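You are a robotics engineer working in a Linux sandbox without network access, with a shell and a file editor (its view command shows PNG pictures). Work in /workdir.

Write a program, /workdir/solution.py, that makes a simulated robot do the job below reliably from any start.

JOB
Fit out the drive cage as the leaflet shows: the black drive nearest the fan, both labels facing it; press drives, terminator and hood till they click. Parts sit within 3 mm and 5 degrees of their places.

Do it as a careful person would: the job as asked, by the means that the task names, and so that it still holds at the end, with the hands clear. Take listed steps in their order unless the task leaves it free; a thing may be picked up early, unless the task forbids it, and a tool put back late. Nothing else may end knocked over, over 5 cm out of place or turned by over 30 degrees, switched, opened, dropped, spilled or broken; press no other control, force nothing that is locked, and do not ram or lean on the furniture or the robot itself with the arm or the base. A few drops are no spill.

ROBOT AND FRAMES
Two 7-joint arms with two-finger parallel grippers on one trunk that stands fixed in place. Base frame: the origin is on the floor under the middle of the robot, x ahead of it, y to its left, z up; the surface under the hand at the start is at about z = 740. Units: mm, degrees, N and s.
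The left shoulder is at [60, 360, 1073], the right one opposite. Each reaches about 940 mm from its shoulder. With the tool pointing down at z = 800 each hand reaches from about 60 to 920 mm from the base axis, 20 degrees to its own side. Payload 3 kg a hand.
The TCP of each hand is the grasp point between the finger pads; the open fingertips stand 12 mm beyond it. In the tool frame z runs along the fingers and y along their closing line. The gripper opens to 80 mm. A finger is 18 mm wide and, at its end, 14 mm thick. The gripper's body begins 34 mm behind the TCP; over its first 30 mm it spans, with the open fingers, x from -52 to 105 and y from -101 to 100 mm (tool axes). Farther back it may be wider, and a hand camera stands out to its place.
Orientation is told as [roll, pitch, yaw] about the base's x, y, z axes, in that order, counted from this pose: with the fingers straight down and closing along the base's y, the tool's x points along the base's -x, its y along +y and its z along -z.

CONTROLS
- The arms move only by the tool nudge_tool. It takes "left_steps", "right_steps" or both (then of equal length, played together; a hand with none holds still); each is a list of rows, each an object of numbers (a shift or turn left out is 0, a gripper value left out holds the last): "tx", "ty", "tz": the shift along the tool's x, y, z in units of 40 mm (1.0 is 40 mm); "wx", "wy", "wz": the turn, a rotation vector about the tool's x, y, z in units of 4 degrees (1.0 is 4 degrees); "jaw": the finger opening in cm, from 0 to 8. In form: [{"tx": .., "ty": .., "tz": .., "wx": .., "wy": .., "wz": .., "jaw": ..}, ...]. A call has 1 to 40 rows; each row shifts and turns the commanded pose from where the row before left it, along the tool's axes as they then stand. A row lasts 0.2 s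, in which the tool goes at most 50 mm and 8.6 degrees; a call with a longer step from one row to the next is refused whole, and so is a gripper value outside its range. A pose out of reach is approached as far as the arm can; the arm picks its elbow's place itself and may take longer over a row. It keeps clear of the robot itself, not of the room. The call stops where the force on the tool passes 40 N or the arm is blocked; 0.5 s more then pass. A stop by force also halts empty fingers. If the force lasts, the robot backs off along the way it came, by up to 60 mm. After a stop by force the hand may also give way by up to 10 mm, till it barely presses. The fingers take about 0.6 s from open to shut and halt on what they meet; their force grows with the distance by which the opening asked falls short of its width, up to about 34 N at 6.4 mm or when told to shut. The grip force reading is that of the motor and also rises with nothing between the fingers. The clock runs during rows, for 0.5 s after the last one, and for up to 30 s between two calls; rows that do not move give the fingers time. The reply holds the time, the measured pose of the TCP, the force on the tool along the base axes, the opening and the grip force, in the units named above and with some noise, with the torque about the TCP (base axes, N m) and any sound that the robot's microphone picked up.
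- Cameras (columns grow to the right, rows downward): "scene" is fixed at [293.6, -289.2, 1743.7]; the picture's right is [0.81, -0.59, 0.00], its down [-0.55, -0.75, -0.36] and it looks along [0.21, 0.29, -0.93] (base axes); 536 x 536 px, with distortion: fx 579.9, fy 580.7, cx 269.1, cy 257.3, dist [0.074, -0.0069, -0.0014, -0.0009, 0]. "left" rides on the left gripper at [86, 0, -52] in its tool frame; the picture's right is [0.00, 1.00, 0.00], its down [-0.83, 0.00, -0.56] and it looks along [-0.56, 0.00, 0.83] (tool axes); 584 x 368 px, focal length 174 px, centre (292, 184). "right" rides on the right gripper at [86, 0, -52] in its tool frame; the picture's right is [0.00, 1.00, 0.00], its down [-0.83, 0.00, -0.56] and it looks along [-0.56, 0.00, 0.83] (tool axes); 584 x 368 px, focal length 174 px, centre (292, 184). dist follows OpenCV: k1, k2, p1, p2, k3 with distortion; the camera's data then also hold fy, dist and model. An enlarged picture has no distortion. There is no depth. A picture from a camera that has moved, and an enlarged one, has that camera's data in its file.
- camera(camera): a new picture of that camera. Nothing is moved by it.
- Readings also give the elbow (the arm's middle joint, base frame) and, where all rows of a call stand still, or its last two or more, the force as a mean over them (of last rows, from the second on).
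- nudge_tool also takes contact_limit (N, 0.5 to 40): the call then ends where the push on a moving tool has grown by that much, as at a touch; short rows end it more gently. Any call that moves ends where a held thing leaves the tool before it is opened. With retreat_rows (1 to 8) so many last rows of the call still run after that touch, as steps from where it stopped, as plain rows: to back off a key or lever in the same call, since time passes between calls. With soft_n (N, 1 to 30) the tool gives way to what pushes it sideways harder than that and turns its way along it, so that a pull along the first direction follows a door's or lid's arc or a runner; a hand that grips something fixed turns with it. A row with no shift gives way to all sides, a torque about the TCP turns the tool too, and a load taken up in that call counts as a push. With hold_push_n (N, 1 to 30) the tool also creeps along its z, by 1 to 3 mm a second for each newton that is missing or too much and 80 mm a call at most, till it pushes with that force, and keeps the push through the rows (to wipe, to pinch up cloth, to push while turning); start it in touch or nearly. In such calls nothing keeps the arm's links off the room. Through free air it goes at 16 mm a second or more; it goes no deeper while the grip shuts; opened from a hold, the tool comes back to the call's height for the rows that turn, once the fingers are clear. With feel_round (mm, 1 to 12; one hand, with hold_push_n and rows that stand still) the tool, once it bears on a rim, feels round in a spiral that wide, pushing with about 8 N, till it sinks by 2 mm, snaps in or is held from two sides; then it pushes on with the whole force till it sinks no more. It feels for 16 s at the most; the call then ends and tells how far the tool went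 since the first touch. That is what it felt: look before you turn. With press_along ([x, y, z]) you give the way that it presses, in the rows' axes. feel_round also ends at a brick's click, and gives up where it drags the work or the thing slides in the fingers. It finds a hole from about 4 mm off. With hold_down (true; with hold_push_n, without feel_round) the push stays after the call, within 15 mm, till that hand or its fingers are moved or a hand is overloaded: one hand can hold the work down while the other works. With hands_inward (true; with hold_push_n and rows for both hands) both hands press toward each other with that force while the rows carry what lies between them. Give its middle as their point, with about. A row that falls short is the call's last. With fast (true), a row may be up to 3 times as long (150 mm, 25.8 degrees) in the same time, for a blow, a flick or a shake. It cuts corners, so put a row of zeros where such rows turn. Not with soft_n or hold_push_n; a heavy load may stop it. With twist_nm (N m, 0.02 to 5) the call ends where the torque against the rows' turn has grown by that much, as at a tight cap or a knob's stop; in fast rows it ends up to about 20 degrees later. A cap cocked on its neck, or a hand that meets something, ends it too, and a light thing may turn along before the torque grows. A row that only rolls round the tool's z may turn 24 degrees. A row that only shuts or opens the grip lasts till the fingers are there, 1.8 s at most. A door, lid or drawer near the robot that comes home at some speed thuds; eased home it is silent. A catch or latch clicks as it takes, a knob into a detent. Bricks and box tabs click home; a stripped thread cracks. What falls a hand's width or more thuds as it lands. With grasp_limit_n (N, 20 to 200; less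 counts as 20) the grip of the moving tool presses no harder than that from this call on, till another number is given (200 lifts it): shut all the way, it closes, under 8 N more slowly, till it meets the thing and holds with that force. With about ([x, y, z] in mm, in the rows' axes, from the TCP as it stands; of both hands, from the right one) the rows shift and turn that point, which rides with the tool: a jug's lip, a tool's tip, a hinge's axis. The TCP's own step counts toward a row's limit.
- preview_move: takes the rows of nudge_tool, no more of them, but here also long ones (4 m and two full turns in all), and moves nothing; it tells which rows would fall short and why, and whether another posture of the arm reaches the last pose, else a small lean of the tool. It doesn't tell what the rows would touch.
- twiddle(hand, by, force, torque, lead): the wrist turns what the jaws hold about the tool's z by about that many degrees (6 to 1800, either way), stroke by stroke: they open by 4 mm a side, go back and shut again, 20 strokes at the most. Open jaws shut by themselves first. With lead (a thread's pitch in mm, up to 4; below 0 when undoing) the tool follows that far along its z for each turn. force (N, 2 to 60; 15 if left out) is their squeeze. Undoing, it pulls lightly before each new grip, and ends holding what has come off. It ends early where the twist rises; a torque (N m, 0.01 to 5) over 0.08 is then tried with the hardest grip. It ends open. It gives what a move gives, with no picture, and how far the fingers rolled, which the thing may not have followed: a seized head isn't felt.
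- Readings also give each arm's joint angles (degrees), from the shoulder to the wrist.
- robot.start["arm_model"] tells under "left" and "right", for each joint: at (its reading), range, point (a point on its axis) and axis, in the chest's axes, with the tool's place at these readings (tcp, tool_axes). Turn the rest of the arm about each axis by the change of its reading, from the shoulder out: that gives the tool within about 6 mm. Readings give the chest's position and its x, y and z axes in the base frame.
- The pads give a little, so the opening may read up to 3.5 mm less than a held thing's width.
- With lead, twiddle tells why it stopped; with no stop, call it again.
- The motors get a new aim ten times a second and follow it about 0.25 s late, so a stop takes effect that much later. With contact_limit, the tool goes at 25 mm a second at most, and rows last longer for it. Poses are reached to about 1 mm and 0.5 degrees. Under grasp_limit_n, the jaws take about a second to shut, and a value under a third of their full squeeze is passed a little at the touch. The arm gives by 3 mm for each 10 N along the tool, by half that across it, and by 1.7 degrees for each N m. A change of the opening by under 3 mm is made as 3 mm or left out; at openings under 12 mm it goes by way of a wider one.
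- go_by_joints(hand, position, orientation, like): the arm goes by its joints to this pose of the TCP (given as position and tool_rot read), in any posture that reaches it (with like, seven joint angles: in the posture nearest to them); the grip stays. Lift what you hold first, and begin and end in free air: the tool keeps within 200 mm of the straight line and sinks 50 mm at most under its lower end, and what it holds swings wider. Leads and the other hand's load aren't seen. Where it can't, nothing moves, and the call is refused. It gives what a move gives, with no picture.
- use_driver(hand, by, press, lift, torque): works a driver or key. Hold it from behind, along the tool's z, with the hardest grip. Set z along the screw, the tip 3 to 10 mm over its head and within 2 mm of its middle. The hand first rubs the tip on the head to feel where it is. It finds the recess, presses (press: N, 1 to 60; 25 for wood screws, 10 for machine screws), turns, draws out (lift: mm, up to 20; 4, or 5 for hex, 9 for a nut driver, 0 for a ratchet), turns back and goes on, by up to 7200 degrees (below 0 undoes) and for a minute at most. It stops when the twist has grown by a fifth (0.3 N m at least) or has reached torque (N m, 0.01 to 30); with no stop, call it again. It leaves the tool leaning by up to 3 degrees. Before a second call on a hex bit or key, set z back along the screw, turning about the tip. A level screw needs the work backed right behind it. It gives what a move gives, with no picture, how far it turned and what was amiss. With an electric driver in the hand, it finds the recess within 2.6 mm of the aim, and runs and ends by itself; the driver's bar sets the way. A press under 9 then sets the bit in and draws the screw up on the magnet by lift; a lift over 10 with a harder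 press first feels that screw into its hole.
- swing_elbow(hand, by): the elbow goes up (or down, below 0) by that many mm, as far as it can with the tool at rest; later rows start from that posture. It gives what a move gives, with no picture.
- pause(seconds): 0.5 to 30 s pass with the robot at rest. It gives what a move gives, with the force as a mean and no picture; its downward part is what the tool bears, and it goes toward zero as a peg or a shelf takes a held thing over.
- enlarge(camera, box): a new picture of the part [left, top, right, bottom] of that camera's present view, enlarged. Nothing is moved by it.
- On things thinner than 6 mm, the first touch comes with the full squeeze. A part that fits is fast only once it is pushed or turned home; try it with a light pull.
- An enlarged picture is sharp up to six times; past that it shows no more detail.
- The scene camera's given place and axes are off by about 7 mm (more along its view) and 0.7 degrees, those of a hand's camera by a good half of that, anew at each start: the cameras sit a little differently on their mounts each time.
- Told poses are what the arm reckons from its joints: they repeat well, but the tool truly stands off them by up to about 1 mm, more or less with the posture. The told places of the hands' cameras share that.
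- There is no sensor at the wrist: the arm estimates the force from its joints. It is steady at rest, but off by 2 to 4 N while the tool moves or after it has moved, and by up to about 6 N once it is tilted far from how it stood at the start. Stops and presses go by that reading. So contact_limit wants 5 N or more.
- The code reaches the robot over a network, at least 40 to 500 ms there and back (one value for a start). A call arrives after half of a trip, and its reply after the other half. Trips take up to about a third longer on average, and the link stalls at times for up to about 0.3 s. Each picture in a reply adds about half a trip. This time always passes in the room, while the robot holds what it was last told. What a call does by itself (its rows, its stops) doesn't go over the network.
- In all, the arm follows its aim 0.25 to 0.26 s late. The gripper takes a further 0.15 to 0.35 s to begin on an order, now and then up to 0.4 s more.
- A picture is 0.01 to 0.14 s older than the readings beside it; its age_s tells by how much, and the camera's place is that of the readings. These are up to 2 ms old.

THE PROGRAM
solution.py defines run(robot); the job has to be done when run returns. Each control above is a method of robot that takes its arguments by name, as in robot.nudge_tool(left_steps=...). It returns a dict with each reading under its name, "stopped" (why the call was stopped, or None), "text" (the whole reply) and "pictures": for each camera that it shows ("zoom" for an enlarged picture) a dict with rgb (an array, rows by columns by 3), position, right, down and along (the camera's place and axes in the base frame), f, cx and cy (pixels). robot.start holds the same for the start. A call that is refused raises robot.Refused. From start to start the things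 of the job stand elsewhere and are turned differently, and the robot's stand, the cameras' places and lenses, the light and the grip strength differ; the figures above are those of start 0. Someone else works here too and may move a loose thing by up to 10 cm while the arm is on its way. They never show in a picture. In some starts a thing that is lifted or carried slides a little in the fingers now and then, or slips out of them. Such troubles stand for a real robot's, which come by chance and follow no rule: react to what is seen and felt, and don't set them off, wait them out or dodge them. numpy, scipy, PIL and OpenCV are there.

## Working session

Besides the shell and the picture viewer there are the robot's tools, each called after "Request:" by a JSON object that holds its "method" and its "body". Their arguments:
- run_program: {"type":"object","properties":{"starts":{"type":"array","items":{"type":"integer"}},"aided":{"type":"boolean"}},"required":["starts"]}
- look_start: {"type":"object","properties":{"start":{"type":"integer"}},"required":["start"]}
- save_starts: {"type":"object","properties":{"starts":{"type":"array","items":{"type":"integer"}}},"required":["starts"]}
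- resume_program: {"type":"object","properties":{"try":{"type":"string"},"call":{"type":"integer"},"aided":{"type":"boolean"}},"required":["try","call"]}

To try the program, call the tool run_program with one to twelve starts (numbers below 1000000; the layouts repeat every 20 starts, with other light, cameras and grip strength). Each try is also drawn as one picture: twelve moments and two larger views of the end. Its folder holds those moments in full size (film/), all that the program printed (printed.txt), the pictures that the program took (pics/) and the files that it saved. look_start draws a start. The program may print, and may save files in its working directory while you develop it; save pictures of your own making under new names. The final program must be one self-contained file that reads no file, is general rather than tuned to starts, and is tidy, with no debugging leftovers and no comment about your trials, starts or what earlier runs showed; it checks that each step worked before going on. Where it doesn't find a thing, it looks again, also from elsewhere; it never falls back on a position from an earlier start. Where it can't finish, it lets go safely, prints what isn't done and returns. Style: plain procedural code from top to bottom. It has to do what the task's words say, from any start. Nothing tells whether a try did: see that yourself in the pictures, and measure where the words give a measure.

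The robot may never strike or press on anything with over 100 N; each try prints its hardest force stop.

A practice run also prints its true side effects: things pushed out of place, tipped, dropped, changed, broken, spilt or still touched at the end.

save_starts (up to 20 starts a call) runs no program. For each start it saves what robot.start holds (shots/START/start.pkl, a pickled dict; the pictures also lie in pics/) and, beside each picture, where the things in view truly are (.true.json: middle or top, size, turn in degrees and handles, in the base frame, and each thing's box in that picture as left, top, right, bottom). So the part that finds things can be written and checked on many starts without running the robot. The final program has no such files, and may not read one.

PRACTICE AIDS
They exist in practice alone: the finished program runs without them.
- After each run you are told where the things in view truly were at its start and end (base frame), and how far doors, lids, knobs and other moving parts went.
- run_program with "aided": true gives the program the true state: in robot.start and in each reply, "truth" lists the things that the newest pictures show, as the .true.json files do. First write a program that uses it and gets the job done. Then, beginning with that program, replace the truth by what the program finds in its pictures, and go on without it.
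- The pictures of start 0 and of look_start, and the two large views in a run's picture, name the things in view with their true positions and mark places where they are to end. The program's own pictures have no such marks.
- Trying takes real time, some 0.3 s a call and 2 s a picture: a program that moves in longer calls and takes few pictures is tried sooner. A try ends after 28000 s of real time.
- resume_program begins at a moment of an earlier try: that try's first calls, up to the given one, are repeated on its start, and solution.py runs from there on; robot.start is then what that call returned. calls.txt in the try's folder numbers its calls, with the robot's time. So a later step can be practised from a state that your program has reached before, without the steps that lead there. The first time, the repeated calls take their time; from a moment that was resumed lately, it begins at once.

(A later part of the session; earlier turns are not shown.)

```bash
cd /workdir && cat p4_plan.py
```

```text
# -------------------------------------------------------------------------------------------- looking

# The share of its edges that has to show for a thing to count as seen: where the cage's own edges could be taken
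# for it, anywhere else, where it is expected, and at the least.
PLAIN, SURE, FAIR, FAINT = .6, .5, .45, .42


def look(hand, points=None):
    """A picture from the hand's camera, enlarged to these points."""
    arm = ARMS[hand]
    zoom, middle = 1, arm["size"] / 2
    if points is not None:
        lens = dict(pose=tool(hand) @ arm["camera"] @ arm["mount"], f=arm["lens"]["f"],
                    centre=np.array([arm["lens"]["cx"], arm["lens"]["cy"]]))
        pixels = np.clip(project(lens, points), 0, arm["size"])
        zoom = np.clip((arm["size"] / (np.ptp(pixels, axis=0) + 16)).min(), 1, 5)
        middle = (pixels.min(0) + pixels.max(0)) / 2
    if zoom < 1.1:
        shot = call("camera", camera=hand)["pictures"][hand]
    else:
        half = arm["size"] / zoom / 2
        middle = np.clip(middle, half, arm["size"] - half)
        shot = call("enlarge", camera=hand, box=np.r_[middle - half, middle + half].tolist())["pictures"]["zoom"]
    screen = [(solid(hand_blocks(max(NOW[hand + "_width"], 0), 2)), tool(hand))]
    picture = prepare(dict(shot, rgb=shot["rgb"] * arm["balance"]), camera_pose(shot) @ arm["mount"], screen)
    return dict(picture, clarity=arm["clarity"])


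def scene_without(*names):
    """The shapes and poses of all other things, those in the hands too."""
    held = {arm["held"]: tool(hand) @ arm["grip"] for hand, arm in ARMS.items() if arm["held"]}
    return [(shape_of(name), pose) for name, pose in {**WORLD, **held}.items() if name not in names]


def besides(name):
    return {other: pose for other, pose in WORLD.items() if other != name}


def riders(base):
    return [name for name in WORLD if BASE.get(name) == base]


def shift_base(base, pose):
    """Note a new pose of the cage or a holder; the parts on it go along."""
    for name in riders(base):
        WORLD[name] = standing(pose) @ inv(standing(WORLD[base])) @ WORLD[name]
    WORLD[base] = pose


def viewpoint(hand, target, span, yaw=0, pitch=0):
    """A tool pose above all things with the target `span` from the camera, clear of the fingers in the picture."""
    x, y, _ = target - ARMS[hand]["shoulder"]
    pose = frame(angles=(0, pitch, np.degrees(np.arctan2(y, x)) + yaw)) @ DOWN
    pose = frame(target - carry(pose, ARMS[hand]["camera"][:3, 3] + span * np.array([-.35, 0, .94]))) @ pose
    pose[1, 3] = max(pose[1, 3], NOW["wall"] + 150)
    return within_reach(hand, aloft(pose, load_of(hand)), 690)


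def best_match(shape, guesses, picture, scene, spread):
    fits = [fit(shape, guess, [picture], scene, spread) for guess in guesses]
    return max(fits, key=lambda result: result[1], default=(None, 0))


def refine(name, guess, picture, spreads, axes=None):
    """Fit a thing within ever wider doubts; a wider one counts only if it explains the picture clearly better."""
    shape, scene = shape_of(name), scene_without(name)
    fits = [fit(shape, guess, [picture], scene, spread, axes) for spread in spreads]
    shown = np.array([edges_in(picture, shape, pose, scene)[4].sum() + 1 for pose, _ in fits])
    merits = [share for _, share in fits] * np.minimum(1.05 * shown / shown[0], 1) ** 2  # hiding edges is no merit
    return fits[np.argmax(merits - .05 * np.sqrt(range(len(fits))))]


def cuts(name, pose):
    """How many edge points have to cut into the table or another thing if a part lies at about this pose."""
    shape, counts = shape_of(name), []
    near = [(other, place) for other, place in scene_without(name)
            if distance(other, carry(inv(place) @ pose, shape["points"][::5])).min() < 15]
    if any(other is shape and np.linalg.norm(carry(place - pose, middle_of(shape))) < 14 for other, place in near):
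        return len(shape["points"])
    for shift in ((0, 0, 3), (2, 0, 3), (-2, 0, 3), (0, 2, 3), (0, -2, 3)):
        moved = frame(shift) @ pose
        counts.append((carry(moved, shape["points"])[:, 2] < TABLE - 3).sum())
        for other, place in near:
            counts[-1] += (distance(other, carry(inv(place) @ moved, shape["points"])) < -.3).sum()
            counts[-1] += (distance(shape, carry(inv(moved) @ place, other["points"])) < -.3).sum()
        if counts[-1] < 4:
            break
    return min(counts)


def in_view(name, pose, picture):
    """Whether other things hide less than half of a part."""
    shown, whole = (edges_in(picture, shape_of(name), pose, scene)[4].sum() for scene in (scene_without(name), []))
    return shown > whole / 2


def discover(hand, base, around, load):
    """Find the cage or a holder, with this load of parts, round a spot, from one standpoint after another."""
    shape = joined([(SHAPES[base], np.eye(4))] + [(shape_of(name), place) for name, place in load.items()])
    for shift, yaw in (((0, 0), 0), ((-40, 120), -25), ((-40, -120), 25), ((80, 0), 0)):
        spot = np.r_[np.add(around[:2], shift), TABLE]
        travel(hand, viewpoint(hand, spot, 480, yaw), 80)
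        scene, picture = scene_without(*WORLD), look(hand)
        guesses = search(shape, TABLE, picture, spot, 280, 6)
        pose, share = best_match(shape, guesses, picture, scene, (5, 5, 5, .6, .6, 2))
        if share > FAINT:
            pose, share = fit(shape, pose, [look(hand, carry(pose, shape["points"]))], scene, (3, 3, 3, .6, .6, 1))
            if share > SURE:
                return standing(pose)
    raise Trouble(f"the {base} was not found")


def base_stands(base, picture):
    """Whether the cage or a holder shows about where it was; if so, its pose is brought up to date."""
    spread = (2.5, 2.5, .4, .15, .15, 1)
    pose, share = fit(SHAPES[base], standing(WORLD[base]), [picture], scene_without(base), spread)
    if share > FAIR:
        shift_base(base, pose)
    return share > FAIR


def find_again(hand, base):
    """Search for the cage or a holder that may have been moved; a loaded hand leaves the cage to the other one."""
    searcher = OTHER[hand] if ARMS[hand]["held"] and base == "cage" else hand
    load = {name: inv(WORLD[base]) @ WORLD[name] for name in riders(base)}
    pose = discover(searcher, base, WORLD[base][:3, 3], load)
    if gap_between(base, pose, WORLD[base]) > 4:
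        shift_base(base, pose)


def check_part(hand, name):
    """Look at a part that is about to be taken, and note its pose; it has to be about where it was."""
    before = WORLD[name]
    picture = look(hand, outline(name, before))
    axes = frame(outline(name, before).mean(0))
    seen, share = refine(name, before, picture, [(2, 2, .05, .05, .05, 2), (4, 4, 2, 3, 3, 3)], axes)
    if share > SURE:
        WORLD[name] = seen
    if gap_between(name, before, seen) > 8 if share > SURE else BASE[name]:
        BASE[name] = None
        raise Trouble(f"the {name} is not where it was")


def gap_between(name, first, second):
    return np.linalg.norm(outline(name, first) - outline(name, second), axis=1).max()


def calibrate(hand):
    """Find how the camera sits on the hand, by the cage as seen from several sides, and how clearly it shows edges."""
    cage, views, shares = WORLD["cage"], [], []
    for yaw, pitch in ((0, 15), (-55, 0), (-35, -30), (0, 0), (35, -30), (55, 0)):
        travel(hand, viewpoint(hand, carry(cage, (10, -20, 90)), 270, yaw, pitch))
        picture = look(hand, carry(cage, SHAPES["cage"]["points"]))
        seen, share = fit(SHAPES["cage"], cage, [picture], scene_without("cage"), (6, 6, 6, 1.5, 1.5, 1.5))
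        if share > SURE:
            views.append((picture, seen))
            shares.append(share)
    if len(views) < 4:
        raise Trouble("the cage did not show from enough sides")
    marks = SHAPES["cage"]["points"][::150]

    def misses(x):
        place = cage @ twist(x[6:])
        pixels = [project(picture, carry(seen, marks))
                  - project(dict(picture, pose=picture["pose"] @ twist(x[:6])), carry(place, marks))
                  for picture, seen in views]
        return np.r_[np.ravel(pixels) / 1.5, x[:6] / (4, 4, 6, .6, .6, .6), x[8:11] / (.1, .03, .03)]

    result = least_squares(misses, np.zeros(12), loss="soft_l1")
    if np.sqrt((result.fun[:-9].reshape(len(views), -1) ** 2).mean(1)).max() > 1.3:
        raise Trouble("the views of the cage do not agree")
    ARMS[hand]["mount"] = ARMS[hand]["mount"] @ twist(result.x[:6])
    ARMS[hand]["clarity"] = min(ARMS[hand]["clarity"] * np.mean(shares) / .7, 1)
    WORLD["cage"] = standing(cage @ twist(result.x[6:]))


def take_stock(hand, holder, around):
    """Find a holder and its parts."""
    stock = STOCK[holder]
    WORLD[holder] = discover(hand, holder, around, {name: place for name, place in stock.items() if name != "hood"})
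    for name, place in stock.items():
        WORLD[name], BASE[name] = WORLD[holder] @ place, holder
    travel(hand, viewpoint(hand, carry(WORLD[holder], (0, 0, 70)), 340))
    picture = look(hand, np.concatenate([outline(name, WORLD[name]) for name in (holder, *stock)]))
    for name in stock:
        seen, share = fit(shape_of(name), WORLD[name], [picture], scene_without(name), (2, 2, .05, .05, .05, 2))
        if share < FAINT:
            seek(name)
        else:
            WORLD[name] = seen


def ranked(name, guesses, pictures, doubt):
    """The fitted guesses with their ratings, best first; poses that are hidden, float or cut into things rate low."""
    shape, scene, results = shape_of(name), scene_without(name), []
    spread = np.repeat((1, 150 / np.linalg.norm(shape["high"] - shape["low"])), 3) * doubt
    for guess in guesses:
        pose, share = fit(shape, guess, pictures, scene, spread)
        shown = sorted(edges_in(picture, shape, pose, scene)[4].sum() / len(shape["points"]) for picture in pictures)
        sunk = carry(pose, shape["points"])[:, 2].min() < TABLE - doubt - 1
        amiss = max(min(cuts(name, pose), 60) / 300, .15 * sunk) + .2 * (cuts(name, raised(pose, -12)) == 0)
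        for seat in HINTS.get(name, ())[1:]:
            if (np.abs(outline(name, pose) - outline(name, seat)) < (3, 3, 15)).all():
                amiss = 0
        results.append((pose, share * min(np.sqrt(shown[-1] * shown[-2:][0]) / .06, 1) - amiss))
    return sorted(results, key=lambda result: -result[1])


def resting(name, angles, picture, around, count):
    """Likely poses of a part that rests on the table or a plate, turned by these angles from upright."""
    rest = frame(angles=angles) @ frame(-middle_of(shape_of(name)))
    shape = joined([(shape_of(name), rest)])
    poses = (pose @ rest for pose in search(shape, TABLE + 6 - shape["low"][2], picture, around, 200, 12 * count))
    poses = (pose for pose in poses if cuts(name, pose) < 4 and in_view(name, pose, picture))
    return list(itertools.islice(poses, count))


def view(target, half, span, yaw, pitch):
    """A picture of the room round a target, from the hand on its side."""
    hand = "left" if target[1] > WORLD["cage"][1, 3] else "right"
    travel(hand, viewpoint(hand, target, span, yaw, pitch), 80)
    return look(hand, target + np.multiply(half, list(itertools.product((-1, 1), repeat=3))))


def lookalikes(shape):
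    """The half and quarter turns of a shape about the middle of its main body."""
    body = shape["points"][np.abs(shape["points"][:, 0]) > .9 * shape["high"][0]]
    middle = (body.min(0) + body.max(0)) / 2
    return [frame(middle, turn) @ frame(-middle) for turn in ((0, 0, 0), (0, 90, 0), (0, -90, 0), *180 * np.eye(3))]


def inspect(name, pose):
    """Look closely, from three sides, at where a part seems to lie; tells whether it does, and notes its pose."""
    shape, box = shape_of(name), outline(name, pose)
    pictures = [view(box.mean(0), np.ptp(box, axis=0) / 2 + 10, 250, *side) for side in ((0, 20), (-75, -5), (75, -5))]
    pose = ranked(name, [pose] + locate(shape, pictures, scene_without(name), box.mean(0), 50, 2), pictures, 4)[0][0]
    pose, rating = ranked(name, [pose @ turn for turn in lookalikes(shape)], pictures, 2.5)[0]
    if rating > FAINT:
        WORLD[name], HINTS[name] = pose, []
        NOW["wall"] = min(NOW["wall"], outline(name, pose)[:, 1].min() + 8)  # where a part can lie, there is room
    return rating > FAINT


def last_seen(name):
    return (HINTS.get(name) or [WORLD[name]])[0]


def seek(name):
    """Search for a part round its last place, or below where it slipped out, from more and more sides."""
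    hints, pictures, tried = [*HINTS.get(name, ()), WORLD[name]], [], []
    spot = np.r_[hints[0][:2, 3], TABLE + 30]
    for standpoints in ([(0, 0, 0)], [(0, -65, 0), (0, 65, 0)], [(200, 0, 10), (-200, 0, 10), (0, 0, 35)]):
        for aside, yaw, pitch in standpoints:
            pictures.append(view(spot + (0, aside, 0), (200, 200, 30), 400, yaw, pitch))
        guesses = hints + resting(name, (0, 0, 0), pictures[-1], spot, 8)
        if len(pictures) > 1:
            guesses += locate(shape_of(name), pictures, scene_without(name), spot, 400, 5)
            for angles in ((90, 0, 0), (-90, 0, 0), (0, 90, 0), (0, -90, 0)):
                guesses += resting(name, angles, pictures[-3], spot, 2)
        for pose, rating in ranked(name, guesses, pictures, 4.5)[:len(standpoints)]:
            middle = outline(name, pose).mean(0)
            if rating > (.3 if len(pictures) > 1 else SURE) and all(np.linalg.norm(middle - old) > 12 for old in tried):
                if inspect(name, pose):
                    return
                tried.append(middle)
    raise Trouble(f"the {name} was not found")


# ------------------------------------------------------------------------------------------- planning

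# The usual ways to take each kind of part: the middle of its top, how far below that the fingertips may reach,
# and for each way the yaw of the hand, the width between the pads and a penalty.
HANDLES = {
    "rail": ((-2, 0, 146), 17, ((90, 4, 0), (0, 26.8, 2))),
    "silver drive": ((0, 0, 147), 18, ((0, 26, 0),)),
    "black drive": ((0, 0, 147), 18, ((0, 26, 0),)),
    "fan": ((0, 0, 102), 19, ((90, 29.4, 0),)),
    "filter": ((0, 0, 102), 19, ((90, 29.6, 0),)),
    "terminator": ((0, 0, 30), 22, ((0, 47.4, 0), (90, 16, 0))),
    "hood": ((0, 0, 54), 17, ((0, 11.7, 0), (90, 56.7, 1))),
}
LEDGES = {"fan": [frame((55, y, 9.6)) for y in (-13, -75)],  # where the rail holder can keep a part for the other hand
          "terminator": [frame((x, -50.3, 33.4), (0, 0, yaw)) for x in (52, 66) for yaw in (90, -90)]}
PLAY = 12  # how much wider than a part the fingers stand beside it
PAD = np.array(list(itertools.product(np.linspace(-6.5, 6.5, 4), [0], np.linspace(-3.5, 9.5, 4))))  # its safe middle
WHOLE_PAD = np.array(list(itertools.product(np.linspace(-10, 10, 7), [0], np.linspace(-10, 15, 8))))

# A hold is a way to take a part: the tool's pose on the part as the fingers shut, and once the part has turned to
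# lie flat between the pads; the opening before and the width after; how much deeper the fingers may feel; a penalty.
HOLD = np.dtype([("before", float, (4, 4)), ("after", float, (4, 4)), ("opening", int), ("width", float),
                 ("deeper", float), ("penalty", float)])


def usual_holds(name):
    top, depth, ways = HANDLES[kind(name)]
    holds = []
    for (yaw, width, penalty), flip, pitch in itertools.product(ways, (0, 180), range(-40, 16, 5)):
        lean = np.radians(abs(pitch))
        pose = frame(np.add(top, (0, 0, 12 * np.cos(lean) + 9 * np.sin(lean) - depth)), (0, pitch, yaw + flip)) @ DOWN
        holds.append((pose, pose, round(width + PLAY), width, 0, penalty + (max(pitch, 0) / 14) ** 2))
    return np.array(holds, HOLD)


def faces_between(shape, axes, points):
    """Where lines through the points, along one of the shape's axes, first and last meet it within the jaws' reach."""
    points, reach = points[:, :, None], 33 * axes[:, None, None]
    met = ((points + reach > shape["lows"]) & (points - reach < shape["highs"])).all(3)
    return (np.where(met, (axes @ shape["lows"].T)[:, None], 1e3).min(2),
            np.where(met, (axes @ shape["highs"].T)[:, None], -1e3).max(2))


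def chance_holds(name, place, count=20000):
    """Holds for a part that has fallen, drawn by lot: from any side, on any two opposite faces, square or askew."""
    shape, holds = shape_of(name), np.zeros(count, HOLD)
    closing = np.r_[np.eye(3), -np.eye(3)][LOT.integers(6, size=count)]
    along = unit(np.cross(closing, LOT.normal(size=(count, 3))))
    at = middle_of(shape) + ((shape["high"] - shape["low"]) / 2 + 10) * (2 * LOT.beta(.7, .7, (count, 3)) - 1)
    skew = LOT.uniform(-1, 1, (count, 3)) * (20, 0, 32) * (LOT.random((count, 3)) < .5)
    holds["after"], holds["deeper"] = np.eye(4), 3
    holds["after"][:, :3] = np.stack([np.cross(closing, along), closing, along, at], 2)
    holds["before"] = holds["after"]
    holds["before"][:, :3, :3] = holds["after"][:, :3, :3] @ Rotation.from_rotvec(skew, degrees=True).as_matrix()
    holds["penalty"] = 2 + ((skew / 12) ** 2).sum(1) + np.linalg.norm(at - middle_of(shape), axis=1) / 50
    holds["opening"] = PLAY + .6 * np.linalg.norm(skew, axis=1)
    return roomy(name, place, centred(shape, holds[np.isfinite(leaning(place @ holds["before"]))]))


def centred(shape, holds):
    """The holds at which both pads find a face, each shifted to midway between these faces and rated by them."""
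    axes = np.abs(holds["after"][:, :3, 1])
    first, last = faces_between(shape, axes, carry(holds["after"], WHOLE_PAD))
    width, middle = last.max(1) - first.min(1), (last.max(1) + first.min(1)) / 2
    for pose in ("before", "after"):
        holds[pose][:, :3, 3] += axes * (middle[:, None] - holds[pose][:, :3, 3])
    holds["width"], holds["opening"] = width, 2 * np.round((width + holds["opening"]) / 2)
    aside = (holds["before"] - holds["after"])[:, None, :3, 1] * width[:, None, None] / 2
    ends = [faces_between(shape, axes, carry(holds["before"], PAD) + side * aside) for side in (-1, 1)]
    touch = np.min([(np.abs(last - first - width[:, None]) < 1).sum(1) for first, last in ends], 0)
    foot = inv(holds["after"] @ ARMS["left"]["camera"])[:, :3, 3]
    heft = max((shape["highs"] - shape["lows"]).prod(1).sum() / 1e5, 1)
    holds["penalty"] += 6 * heft / np.sqrt(np.maximum(touch, 1)) + 3 * (np.abs(foot[:, 1]) > .85 * foot[:, 2])
    return holds[(touch > 0) & (width > 2.5) & (holds["opening"] <= 80)]


def roomy(name, place, holds):
    """A quick sieve: the holds at which neither the shutting fingers nor the palm plainly run into something."""
    corners = np.array([(x, y, 13) for x in (-10, 10) for y in (-15, -.01, .01, 15)])
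    tips = carry(holds["before"], corners + holds["opening"][:, None, None] * np.sign(corners) * (0, .5, 0))
    free = carry(place, tips)[..., 2].min(1) > TABLE
    for shape, pose in [(shape_of(name), place)] + scene_without(name):
        points = carry(inv(place) @ pose, shape["points"])
        gaps = distance(shape_of(name), points)
        if gaps.min() < 110:
            some = points[LOT.choice(len(points), 400, p=unit((gaps + 15) ** -1) ** 2)]
            x, y, z = np.moveaxis(carry(inv(holds["before"][free]), some), 2, 0)
            beside = np.abs(y) - holds["opening"][free, None] / 2
            palm = (np.abs(x) < 28) & (np.abs(y) < 105) & (z < -32)
            fingers = ((np.abs(x) < 9.5) & (z < 12.5) & (beside < np.clip(9.5 - .8 * z, 15, 29.5))
                       & (beside > (0 if pose is place else -PLAY / 2)))
            inside = distance(shape, carry(inv(pose) @ place, tips[free].reshape(-1, 3))).reshape(-1, 8) < 0
            free[free] = ~((palm | fingers).any(1) | inside.any(1))
    return holds[free]


def leaning(poses):
    lean = np.degrees(np.arccos(np.clip(-poses[:, 2, 2], -1, 1)))
    return np.where(lean < 66, lean / 30 + (lean / 35) ** 2, np.inf)


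def strain(hand, poses):
    """How awkward each pose is for the arm; infinite where the arm cannot take it."""
    side, (_, wrist, span, (roll, bend, turn)) = ARMS[hand]["side"], posture(hand, poses)
    x, y, _ = (poses[:, :3, 3] - ARMS[hand]["shoulder"]).T
    upright = wrap(45 + side * (heading(poses @ DOWN) - np.degrees(np.arctan2(y, x))))
    spare = 164 - np.maximum(abs(upright), abs(upright + wrap(turn + 45 - upright)))
    apart = np.minimum(side * poses[:, 1, 3], side * wrist[:, 1]) - side * parking(OTHER[hand])[1, 3]
    nearest = np.minimum(span, np.linalg.norm(wrist - ARMS[OTHER[hand]]["shoulder"], axis=1))
    able = (nearest > 300) & (span < 706) & (spare > 14) & (apart > 260) & (roll < 95) & (bend > 8)
    excess = np.maximum([(span - 660) / 30, (45 - spare) / 20, (roll - bend) / 25], 0)
    return np.where(able, (excess ** 2).sum(0), np.inf)


def effort(hand, name, place, tools):
    """How awkward it is to hold a part at a place, and above it, with the tool at each of these poses on it."""
    high = raised(place, ceiling() - outline(name, place)[:, 2].min())
    return leaning(place @ tools) + np.maximum(strain(hand, place @ tools), strain(hand, high @ tools))


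def way_out(pose):
    """The steepest direction in which open fingers can leave what lies between them."""
    return unit((0, 0, 1) - pose[:3, 1] * pose[2, 1])


def is_free(hand, name, place, on_part, opening, way=(0, 10, 25)):
    """Whether the open hand has room round a part at this place, and at these distances on its way there."""
    poses = (raised(place @ on_part, by, way_out(place @ on_part)) for by in way)
    return all(clearance(hand, pose, opening, WORLD | {name: place}) > 1.2 for pose in poses)


def room_round(name, pose):
    """The least gap between a part at this pose and the other things."""
    shape = shape_of(name)
    return min(min(distance(other, carry(inv(place) @ pose, shape["points"][::3])).min(),
                   distance(shape, carry(inv(pose) @ place, other["points"][::2])).min())
               for other, place in scene_without(name))


def way_up(name, way):
    """The direction in which to lift a part: straight up, unless a loose part comes clearer at a slant."""
    place, others = WORLD[name], besides(name)

    def room(up):
        path = [raised(place, by, up) for by in (2, 4, 7, 12, 25, 45)]
        return sum(min(room_round(name, pose), clearance(way["hand"], pose @ way["after"], way["opening"], others), 1)
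                   for pose in path + [raised(path[-1], 30), raised(path[-1], 80)])

    slants = [frame(angles=(0, tilt, yaw))[:3, 2] for tilt in (15, 35, 70) for yaw in range(0, 360, 45)]
    slants += [place[:3, 2]] * int(place[2, 2] > .7)
    return max([np.array([0, 0, 1.])] + ([] if BASE[name] else slants), key=room)


def plans(name, start, goals, fallen=False):
    """For each goal to which one hand can bring a part, the easiest way to do so; the easiest goals come first."""
    holds = usual_holds(name)
    for _ in range(40 * fallen):
        if len(holds) < 1500:
            holds = np.r_[holds, chance_holds(name, start)]
    costs = np.array([[effort(hand, name, goal, holds["after"]) for goal in goals] for hand in ARMS])
    costs += [[effort(hand, name, start, holds["before"]) + holds["penalty"]] for hand in ARMS]
    # On the bare table the fingers may land a little before the part does.
    places = [raised(goal, 7 * (outline(name, goal)[:, 2].min() < TABLE + 1)) for goal in goals]
    for _ in range(600):
        side, goal, index = np.unravel_index(costs.argmin(), costs.shape)
        hand, hold = list(ARMS)[side], holds[index]
        if costs.min() == np.inf:
            return
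        if not (is_free(hand, name, start, hold["before"], hold["opening"], (0, 10, 25, 45, 70))
                and clearance(hand, start @ hold["before"], round(hold["width"]), besides(name)) > .5):
            costs[side, :, index] = np.inf
        elif not is_free(hand, name, places[goal], hold["after"], round(hold["width"] + PLAY)):
            costs[side, goal, index] = np.inf
        else:
            yield dict(zip(HOLD.names, hold), hand=hand, goal=goal, cost=costs.min())
            costs[:, goal] = np.inf


def cost_of(name, start, goal):
    return next(plans(name, start, [goal]), dict(cost=100))["cost"]


def pockets(name):
    """The free pockets and ledges of the holders that can take a part, each as the holder and a seat on it."""
    own = [(holder, pose) for holder, stock in STOCK.items() for other, seat in stock.items()
           for pose in (seat, seat @ HALF_TURN) if kind(other) == kind(name)]
    spots = own + [("rail holder", seat) for seat in LEDGES.get(name, ())]
    return [(holder, seat) for holder, seat in spots if cuts(name, WORLD[holder] @ seat) < 4]


def work_area():
    """The lowest and the highest x and y of the part of the table that both hands may use."""
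    return (NOW["back"] - 310, NOW["wall"] + 120), (NOW["back"] - 90, WORLD["rail holder"][1, 3] + 290)


def clearings(name, rests, room):
    """Places on the bare table, with this much room, for a part that is turned from upright by one of these angles."""
    spots = []
    for (x, y), angles in zip(LOT.uniform(*work_area(), (1000, 2)), itertools.cycle(rests)):
        pose = frame((x, y, 0), (0, 0, LOT.uniform(0, 360))) @ frame(angles=angles) @ frame(-middle_of(shape_of(name)))
        pose = raised(pose, TABLE - outline(name, pose)[:, 2].min())
        points = carry(pose, shape_of(name)["points"][::5])
        if all(distance(shape, carry(inv(place), points)).min() > room for shape, place in scene_without(name)):
            spots.append((None, pose))
    return spots[:80]


def route(name, start, goal, stages):
    """The cost of an easy way to a goal, with at most one stop of each stage, the last stage first; its first leg."""
    for way in plans(name, start, [pose_of(goal[0]) @ goal[1]]):
        return way["cost"], way, goal
    for stage, fallen in [(0, False)] * bool(stages) + [(stage, True) for stage in range(len(stages))]:
        stops, options = stages[stage], []
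        places = [pose_of(base) @ seat for base, seat in stops]
        for way in itertools.islice(plans(name, start, places, fallen), 15 if stops else 0):
            cost = way["cost"] + route(name, places[way["goal"]], goal, stages[:stage])[0]
            if cost < np.inf:
                options.append((cost, way, stops[way["goal"]]))
            if len(options) == 5:
                break
        if options:
            return min(options, key=lambda option: option[0])
    return np.inf, None, None


def drags(name):
    """Ways to draw one end of a part to more room: the hand, its pose with the fingertips on that end, the shift."""
    place, shape = WORLD[name], shape_of(name)
    middle, handle = carry(place, [middle_of(shape), HANDLES[kind(name)][0]])
    points, _, normals = skin(shape)
    starts = LOT.choice(carry(place, points + middle_of(shape))[normals @ place[2, :3] > .5], 5000)
    shifts = np.c_[np.clip(starts[:, :2] + LOT.normal(0, 70, (5000, 2)), *work_area()), starts[:, 2]] - starts
    above = starts + shifts + (0, 0, 60)
    room = np.min([distance(other, carry(inv(pose), above)) for other, pose in scene_without(name)], 0)
    costs = np.linalg.norm(shifts, axis=1) / 6 + np.linalg.norm(starts - handle, axis=1) / 2 - np.minimum(room, 160)
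    for start, shift in zip(starts[costs.argsort()], shifts[costs.argsort()]):
        leads = unit(start - middle) @ unit(shift) > .2 and 45 < np.linalg.norm(shift) < 200
        if leads and all(cuts(name, frame(shift * part + (0, 0, 4)) @ place) < 10 for part in (.2, .4, .6)):
            steps = [*np.outer(np.linspace(0, 1, 6), shift), (0, 0, 50)]
            for lean, hand in itertools.product(range(36), ARMS):
                tips = frame(start + (0, 0, lean / 4), LOT.uniform(-1, 1, 3) * (lean, lean, 180)) @ DOWN
                pose = tips @ frame((0, 0, -12))
                path = np.array([frame(step) @ pose for step in steps] + [aloft(pose)])
                if (strain(hand, path).max() < 3 and clearance(hand, raised(pose, 10), 0, WORLD) > 1.2
                        and all(clearance(hand, at, 0, besides(name)) > 1.2 for at in path)):
                    yield hand, pose, shift
```

```bash
cd /workdir && cat p5_job.py; cat debug.py
```

```text
# ------------------------------------------------------------------------------------------------ job

RAILS = [f"rail {number}" for number in (1, 2, 3, 4)]
RAIL_SEATS = [frame((x, y, 20), (0, 0, 180 * (x > 0))) for x in (-51.1, 51.1) for y in (-25, 25)]
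SEATS = {"silver drive": frame((0, 25, 20)), "black drive": frame((0, -25, 20)), "fan": frame((0, -67.45, 44.7)),
         "filter": frame((0, -86.8, 44.7)), "terminator": frame((108.2, -87, 23.4)), "hood": frame((0, 0, 136.8))}
RISE = {"rail": 125, "silver drive": 146, "black drive": 146, "fan": 101, "filter": 101, "terminator": 7, "hood": 31}
CLICKS = ("silver drive", "black drive", "terminator", "hood")


def rise(name, base):
    """How far above its seat a part is clear of the seat's mouth."""
    return RISE[kind(name)] if base == "cage" else min(RISE[kind(name)], 38)


def hover(name, way, gap):
    """The tool's pose at this distance before it takes a part."""
    return raised(WORLD[name] @ way["before"], gap, way_out(WORLD[name] @ way["before"]))


def approach(name, way):
    """Bring open fingers round a part, looking at it on the way."""
    hand, home, up = way["hand"], BASE[name], way_out(WORLD[name] @ way["before"])
    travel(hand, hover(name, way, 45), way["opening"])
    if home and not base_stands(home, look(hand, outline(home, WORLD[home]))):
        find_again(hand, home)
        raise Trouble(f"the {home} has moved")
    if tool(hand)[2, 3] > hover(name, way, 45)[2, 3] + 20:
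        check_part(hand, name)
        descend(hand, hover(name, way, 45))
    check_part(hand, name)
    move(hand, hover(name, way, 26))
    settle(hand, hover(name, way, 26), (0, 0, 0))
    if creep(hand, -26 - way["deeper"], 8, up) or way["deeper"]:
        if (tool(hand) - hover(name, way, 0))[:3, 3] @ up > 3:
            raise Trouble(f"the fingers met something beside the {name}")
        move(hand, raised(tool(hand), 1.3, up))


def pick(name, way, goal):
    """Take a part and lift it a little."""
    approach(name, way)
    hand, grasp, up = way["hand"], hover(name, way, 0), way_up(name, way)
    grip = twist(untwist(inv(tool(hand)) @ grasp) * (1, 0, 1, 0, 1, 0)) @ inv(way["after"])
    width = jaws(hand, 0)
    if not max(way["width"] - 4.5, 1.5) < width < way["opening"] - PLAY + 3:
        jaws(hand, way["opening"])
        raise Trouble(f"the fingers missed the {name}")
    ARMS[hand].update(held=name, grip=grip, taken=grip, width=min(width, way["width"]), goal=goal,
                      origin=inv(pose_of(BASE[name])) @ WORLD.pop(name), grasp=inv(pose_of(BASE[name])) @ tool(hand))
    if creep(hand, 45, 15, up):
        creep(hand, (grasp - tool(hand))[:3, 3] @ up, 15, up)
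        release(hand, BASE[name])
        if name in CLICKS and gap_between(name, WORLD[name], WORLD["cage"] @ SEATS[name]) < 3:
            CLICKED.add(name)
        raise Trouble(f"the {name} does not come free")


def measure(hand, base, seat):
    """Find the held part and the thing that is to take it in one picture; tells whether that thing has stayed."""
    arm = ARMS[hand]
    name, part = arm["held"], tool(hand) @ arm["taken"]
    mouth = outline(name, WORLD[base] @ seat if base else part)
    picture = look(hand, np.r_[outline(name, part), mouth + (25, 25, 0), mouth - (25, 25, 0)])
    axes = frame(tool(hand)[:3, 3], (0, 0, heading(tool(hand))))
    seen, share = refine(name, part, picture, [(.8, 1.2, .5, .3, .5, .5), (.8, 1.2, 8, .3, .5, .5)], axes)
    # It may have turned as well as slid, above all if it lay loose; but on a short part a small turn cannot be told.
    if share < (FAIR if BASE[name] else PLAIN if shape_of(name)["high"][2] < 40 else np.inf):
        spreads = [(1.5, 1.2, 1.5, .7, 1.5, .7), (3, 1.5, 6, 3, 4, 4), (5, 3, 6, 8, 8, 12)]
        seen, share = refine(name, part, picture, spreads, axes)
    if share < FAIR:
        raise Trouble(f"the {name} does not show in the hand")
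    arm["grip"] = inv(tool(hand)) @ seen
    if gap_between(name, seen, part) > 4:
        arm["taken"] = arm["grip"]
    in_sight = (np.abs(project(picture, mouth[::2]) / picture["size"] - .5) < .5).all(1).any()
    return not (base and in_sight) or base_stands(base, picture)


def has_room(hand, pose):
    """Whether a pose that has been corrected by what was seen is still fit for the arm and the hand."""
    return 285 < posture(hand, pose)[2] < 712 and clearance(hand, pose, round(ARMS[hand]["width"]), WORLD) > -10


def align(hand, base, seat):
    """Bring the held part to just above the mouth of its seat."""
    arm = ARMS[hand]
    name, over = arm["held"], raised(seat, rise(arm["held"], base) + 6)
    searched = False
    for _ in range(6):
        if not measure(hand, base, seat) and not searched:
            find_again(hand, base)
            searched = True
            travel(hand, WORLD[base] @ over @ inv(arm["grip"]))
            continue
        goal = WORLD[base] @ over @ inv(arm["grip"])
        if not (has_room(hand, goal) and has_room(hand, WORLD[base] @ seat @ inv(arm["grip"]))):
            raise Trouble(f"the {name}'s place is out of reach")
        miss = np.linalg.norm(((goal - tool(hand)) @ arm["grip"])[:3, 3])
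        if tool(hand)[2, 3] > goal[2, 3] + 4:
            descend(hand, goal)
        elif np.abs(untwist(inv(goal) @ tool(hand))[3:]).max() > .6 or miss > 4:
            move(hand, goal)
        settle(hand, goal, arm["grip"][:3, 3])
        if miss < 3:
            return
    raise Trouble(f"the {name} could not be lined up")


def height_left(hand, base, seat):
    return (tool(hand) @ ARMS[hand]["grip"] - WORLD[base] @ seat)[2, 3]


def touched_lightly():
    """Whether the last move ended at the light push that it was asked to feel for."""
    return "as was asked" in str(NOW["stopped"])


def sink(hand, base, seat):
    """Lower the held part as far as it goes; once it is in the mouth, a light catch gets another push."""
    for limit in (7, 8, 11):
        touched = creep(hand, -height_left(hand, base, seat) - 9, limit)
        if not (touched_lightly() and 7 < height_left(hand, base, seat) < rise(ARMS[hand]["held"], base) - 22):
            break
    return height_left(hand, base, seat) if touched else np.inf


def press(hand, clicks, rest):
    """Press the held part straight down, harder and harder, and ease off again; tells whether it has clicked."""
    for force in (13, 18, 22, 26, 29, 32, 34, 34, 34):
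        if NOW["clicks"] == clicks:
            bear(hand, rest + (0, 0, force))
    if NOW["clicks"] > clicks:
        CLICKED.add(ARMS[hand]["held"])
    for force in (18, 4, 2):
        bear(hand, rest + (0, 0, force))
    return NOW["clicks"] > clicks


def insert(hand, base, seat):
    """Put the held part into its seat, trying again a little aside where it catches."""
    arm, clicks = ARMS[hand], NOW["clicks"]
    name = arm["held"]
    latches = name in CLICKS and base == "cage"
    travel(hand, WORLD[base] @ seat @ inv(arm["grip"]))
    for offset in ((0, 0), (0, 0), (1, 0), (-1, 0), (0, 1), (0, -1)):
        align(hand, base, seat @ frame((*offset, 0)))
        top, rest = arm["aim"], np.array(NOW[hand + "_force"])
        height = sink(hand, base, seat)
        if (height < 9 and press(hand, clicks, rest)) if latches else height < 3.5:
            return
        if creep(hand, top[2, 3] - arm["aim"][2, 3], 14) and latches and height_left(hand, base, seat) < 2:
            CLICKED.add(name)
            return
    raise Trouble(f"the {name} does not go home")


def bring_over(hand, goal):
    travel(hand, goal)
    move(hand, raised(goal, max(ARMS[hand]["aim"][2, 3] - goal[2, 3], 0)), 15)


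def lower(hand, height):
    """Lower the hand to about this height, until its load rests; a light touch high up gets another push."""
    rest = np.array(NOW[hand + "_force"])
    for limit in (7, 9):
        creep(hand, min(height - ARMS[hand]["aim"][2, 3], 0) - 15, limit)
        if not (touched_lightly() and tool(hand)[2, 3] > height + 15):
            break
    bear(hand, rest + (0, 0, 1.5))


def lay(hand, place):
    """Put the held part on the table, allowing for how it sits in the fingers if the hand has room for that."""
    planned = place @ inv(ARMS[hand]["grip"])
    travel(hand, planned)
    measure(hand, None, place)
    corrected = place @ inv(ARMS[hand]["grip"])
    goal = corrected if has_room(hand, corrected) else planned
    bring_over(hand, goal)
    lower(hand, goal[2, 3])


def release(hand, base):
    arm = ARMS[hand]
    name, arm["held"] = arm["held"], None
    WORLD[name], BASE[name] = tool(hand) @ arm["grip"], base
    jaws(hand, NOW[hand + "_width"] + PLAY)
    upright = abs(WORLD[name][2, 2]) > .75
    move(hand, raised(arm["aim"], 45) if upright else raised(arm["aim"], -60, arm["aim"][:3, 2]), 10)


def seated(hand, name, seat, enough=FAIR):
    """Whether a part that has been let go is seen in its seat, from here or from a second standpoint."""
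    for yaw in (None, -30, 30):
        top = outline(name, WORLD["cage"] @ seat)[1::2]
        if yaw is not None:
            travel(hand, viewpoint(hand, top.mean(0), 200, yaw))
        picture = look(hand, np.r_[top + (30, 30, 10), top - (30, 30, 40)])
        if not base_stands("cage", picture):
            find_again(hand, "cage")
            continue
        place = WORLD["cage"] @ seat
        seen, share = refine(name, place, picture, [(.5, .5, .7, .2, .2, .7), (1.5, 1.5, 5, 1, 1, 2)])
        if share > enough and gap_between(name, seen, place) < 3:
            WORLD[name], BASE[name] = standing(WORLD["cage"]) @ seat, "cage"
            return True
    return False


def dropped_in(name, seat):
    """Whether a part that was lost above its seat has come to sit in it."""
    place = WORLD["cage"] @ seat
    hand = min(ARMS, key=lambda hand: np.linalg.norm((tool(hand) - place)[:3, 3]))
    above = np.linalg.norm((last_seen(name) - place)[:2, 3]) < 12
    return above and seated(hand, name, seat, PLAIN)


def put_back(hand):
    """Return the held part to its pocket, or else set it down where it was taken."""
    arm = ARMS[hand]
    name = arm["held"]
    if name in CLICKED:
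        release(hand, "cage")
    elif BASE[name] and attempt(insert, hand, BASE[name], arm["origin"]):
        release(hand, None)  # as a loose part, it gets a close look before the next try
    elif arm["held"]:
        grasp = pose_of(BASE[name]) @ arm["grasp"]
        attempt(bring_over, hand, grasp)
        if arm["held"]:
            lower(hand, grasp[2, 3])
            release(hand, None)


def next_leg(name, goal):
    """The next way and stop for a part: the goal, else a pocket, else the table, standing or first lying on it."""
    _, way, stop = route(name, WORLD[name], goal, [pockets(name)])
    if not way:
        stands = clearings(name, [(0, 0, 0)], 35) if shape_of(name)["high"][2] < 120 else []  # tall parts would topple
        beds = [clearings(name, [rest, -rest], 55) for rest in np.array([(0, 90, 0), (90, 0, 0)])]
        _, way, stop = route(name, WORLD[name], goal, [pockets(name), stands, *beds])
    return way, stop


def drag(name):
    """Draw a loose part that no hand can take out into the open, with the shut fingertips pressed on it."""
    hand, pose, shift = next(drags(name) if not BASE[name] else iter(()), (None, None, None))
    if not hand:
        raise Trouble(f"no arm can bring the {name} to its place")
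    travel(hand, pose, 0)
    descend(hand, raised(pose, 12))
    creep(hand, -24, 6)
    follow(hand, line(hand, ARMS[hand]["aim"], frame(shift) @ ARMS[hand]["aim"], 4), hold_push_n=6, soft_n=10)
    ARMS[hand]["aim"] = tool(hand)
    WORLD[name] = frame((tool(hand) - pose)[:3, 3] * (1, 1, 0)) @ WORLD[name]
    move(hand, raised(tool(hand), 45), 10)


def install(name, seat):
    """Bring a part to its seat in the cage, in one leg or several."""
    for _ in range(6):
        if name in CLICKED:
            WORLD[name], BASE[name] = WORLD["cage"] @ seat, "cage"
            return
        if not BASE[name]:
            if name not in CLICKS and dropped_in(name, seat):
                return
            seek(name)
        if name == "hood":
            seat = min((seat, seat @ HALF_TURN), key=lambda pose: cost_of(name, WORLD[name], WORLD["cage"] @ pose))
        way, target = next_leg(name, ("cage", seat))
        if not way:
            drag(name)
            raise Trouble(f"the {name} lay where no hand could take it")
        base, stop = target
        pick(name, way, pose_of(base) @ stop)
        if base:
            insert(way["hand"], base, stop)
        else:
            lay(way["hand"], stop)
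        release(way["hand"], base)
        WORLD[name] = pose_of(base) @ stop
        if base == "cage" and (seated(way["hand"], name, seat) or name in CLICKED):
            return
        if base == "cage":
            BASE[name] = None
            break
    raise Trouble(f"the {name} does not sit in its place")


def survey(hand, holder):
    """Find the cage, calibrate the hand's camera on it, and find the holder on that side."""
    WORLD["cage"] = discover(hand, "cage", (650, 0), {})
    calibrate(hand)
    take_stock(hand, holder, WORLD["cage"][:2, 3] + (-20, 280 * ARMS[hand]["side"]))
    if hand == "right":
        NOW["wall"] = WORLD[holder][1, 3] - 340
    else:
        NOW["back"] = max(np.mean([WORLD[holder][0, 3] for holder in STOCK]) + 200,
                          outline("cage", WORLD["cage"])[:, 0].max() + 40)  # the leaflet leans back from this x


def empty_hands():
    """Put back what the hands hold; tells whether they are empty."""
    for hand in 2 * list(ARMS):
        if ARMS[hand]["held"]:
            attempt(put_back, hand)
    return not any(arm["held"] for arm in ARMS.values())


def fit_out(to_do):
    """Install the listed parts in their order and strike them off; a troublesome rail waits for the other rails."""
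    for hand, arm in ARMS.items():
        move(hand, raised(arm["aim"], max(parking(hand)[2, 3] - arm["aim"][2, 3], 0)))
    for hand, holder in (("right", "drive holder"), ("left", "rail holder")):
        if not any(attempt(survey, hand, holder) for _ in range(4)):
            return
    costs = np.array([[cost_of(name, WORLD[name], WORLD["cage"] @ seat) for seat in RAIL_SEATS] for name in RAILS])
    seats = {RAILS[i]: RAIL_SEATS[j] for i, j in zip(*linear_sum_assignment((costs + 1) ** 2))} | SEATS
    troubles = dict.fromkeys(to_do, 0)
    while empty_hands() and to_do and max(troubles.values()) < 10:
        name = min((name for name in to_do if kind(name) == kind(to_do[0])), key=lambda name: troubles[name] // 2)
        if attempt(install, name, seats[name]):
            to_do.remove(name)
        else:
            troubles[name] += 1


def run(robot):
    wake(robot)
    to_do = RAILS + list(SEATS)
    attempt(fit_out, to_do)
    for hand in ARMS:
        attempt(park, hand)
    print(f"Not done: {', '.join(to_do)}." if to_do else "The cage is fitted out.")


# ================================================================== DEBUG HOOKS (dev builds only)
import builtins, os, pickle, sys, time, traceback, copy
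DBG = dict(n=0, calls=0, log=open("log.txt", "w"), fits=[], t0=time.time(), pics={}, mute=0)
np.set_printoptions(precision=2, suppress=True, linewidth=200)
def L(*a):
    builtins.print(f"[{DBG['calls']:3d} {NOW.get('time', 0):5.0f}]", *a, file=DBG["log"], flush=True)
_call, _fit, _look, _run = call, fit, look, run
def call(control, **k):
    try: r = _call(control, **k)
    except Trouble as e:
        DBG["calls"] += 1; L("REFUSED", e); raise
    DBG["calls"] += 1
    if control == "nudge_tool":
        h = "left" if "left_steps" in k else "right"
        extra = {x: r[x] for x in r if not x.startswith(("left", "right", "chest", "head", "stop")) and x not in ("time", "text", "pictures", "truth")}
        st = r["stopped"] or ""
        st = "TOUCH" if "as much as was asked" in st else "!!" + st[:260] if st else ""
        if st or extra or "hold_push_n" in k:
            L("  nudge", h, len(k[h + "_steps"]), k.get("contact_limit", "push%s" % k["hold_push_n"] if "hold_push_n" in k else ""), "F", r[h + "_force"], "w", r[h + "_width"], "z", r[h + "_position"][2], st, extra or "")
    return r
def look(hand, points=None):
    p = _look(hand, points); DBG["n"] += 1; p["n"] = DBG["n"]
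    DBG["pics"][p["n"]] = {k: v for k, v in p.items() if k not in ("slopes", "screen", "tint", "faint", "rgb")} | dict(rgb=cv2.imencode(".png", np.clip(p["rgb"], 0, 255).round().astype(np.uint8))[1], tool=tool(hand), width=NOW[hand + "_width"], hand=hand, truth=NOW.get("truth"), mount=ARMS[hand]["mount"])
    return p
def _name(shape):
    return next((k for k, s in SHAPES.items() if s is shape), "set")
def fit(shape, guess, pictures, scene, spread, axes=None):
    pose, share = _fit(shape, guess, pictures, scene, spread, axes)
    ax = axes if axes is not None else guess @ frame((shape["low"] + shape["high"]) / 2)
    who = sys._getframe(1).f_code.co_name
    if who == 'refine': who = sys._getframe(2).f_code.co_name
    if not DBG["mute"]:
        L(f"  fit#{len(DBG['fits'])} {who} {_name(shape)} pic{pictures[0].get('n')} f={pictures[0]['f']:.0f} share={share:.2f} d=", untwist(inv(ax) @ pose @ inv(guess) @ ax))
        DBG["fits"].append(dict(name=_name(shape), guess=guess, pose=pose, share=share, pics=[p.get("n") for p in pictures], scene=[(_name(s), p) for s, p in scene], spread=spread, axes=axes, who=who))
    return pose, share
def _trace(fname, show=lambda *a, **k: "", after=None, mute=0):
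    f = globals()[fname]
    def g(*a, **k):
        if show is not None: L(fname, show(*a, **k))
        DBG["mute"] += mute
        try: r = f(*a, **k)
        except Trouble as e:
            L("TROUBLE in", fname, e); raise
        finally: DBG["mute"] -= mute
        if after: L(" ", fname, "->", after(r, *a, **k))
        return r
    globals()[fname] = g
def _st(p): return np.r_[p[:3, 3], Rotation.from_matrix(p[:3, :3]).as_euler("xyz", degrees=True)]
exec(open("/workdir/hooks.py").read())
def run(robot):
    try:
        if os.path.exists("/workdir/RESUME"):
            globals()["robot"] = robot; exec(open("/workdir/RESUME").read(), globals())
        else:
            _run(robot)
    except Exception:
        L(traceback.format_exc()); print(traceback.format_exc()[-400:])
    finally:
        pickle.dump(dict(pics=DBG["pics"], fits=DBG["fits"]), open("dbg.pkl", "wb"))
        L("end real", round(time.time() - DBG["t0"]), "clicks", NOW.get("clicks"), "MB", __import__("resource").getrusage(0).ru_maxrss // 1024)
        print("real s", round(time.time() - DBG["t0"]), "pics", DBG["n"], "clicks", NOW.get("clicks"))
```

Request:
{"method": "resume_program", "body": {"try": "050_start261", "call": 384, "aided": true}}

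```text
start 261: the program ran to its end; ended at 1123 s after 156 calls; force stops 0; side effects: none; picture: runs/052_start261/film.png
truly, at the start (base frame, mm): drive cage middle [674.0, -81.0, 812.0], turned -91.0 degrees; guide rail middle [714.0, 266.0, 823.0], turned 83.0 degrees; guide rail middle [708.0, 215.0, 823.0], turned 83.0 degrees; guide rail middle [701.0, 163.0, 823.0], turned -97.0 degrees; guide rail middle [695.0, 112.0, 823.0], turned -97.0 degrees; fan cassette middle [623.0, 251.0, 801.0], turned -97.0 degrees; dust filter middle [611.0, 148.0, 801.0], turned -97.0 degrees; silver disk drive middle [742.0, -290.0, 828.0], turned -79.0 degrees; black disk drive middle [683.0, -302.0, 828.0], turned -79.0 degrees; terminator middle [640.0, -415.0, 771.0], turned -79.0 degrees; cage hood middle [557.0, -288.0, 775.0], turned -79.0 degrees; rail holder middle [667.0, 194.0, 762.0], turned -97.0 degrees; drive holder middle [665.0, -336.0, 765.0], turned -79.0 degrees
truly, at the end (base frame, mm): drive cage middle [674.0, -81.0, 812.0], turned -91.0 degrees; fan cassette middle [639.0, -56.0, 836.0], turned -91.0 degrees; dust filter middle [620.0, -56.0, 836.0], turned -91.0 degrees; terminator middle [618.0, -163.0, 774.0], turned 89.0 degrees; cage hood middle [707.0, -57.0, 904.0], turned -91.0 degrees
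real s 253 pics 32 clicks 4
```

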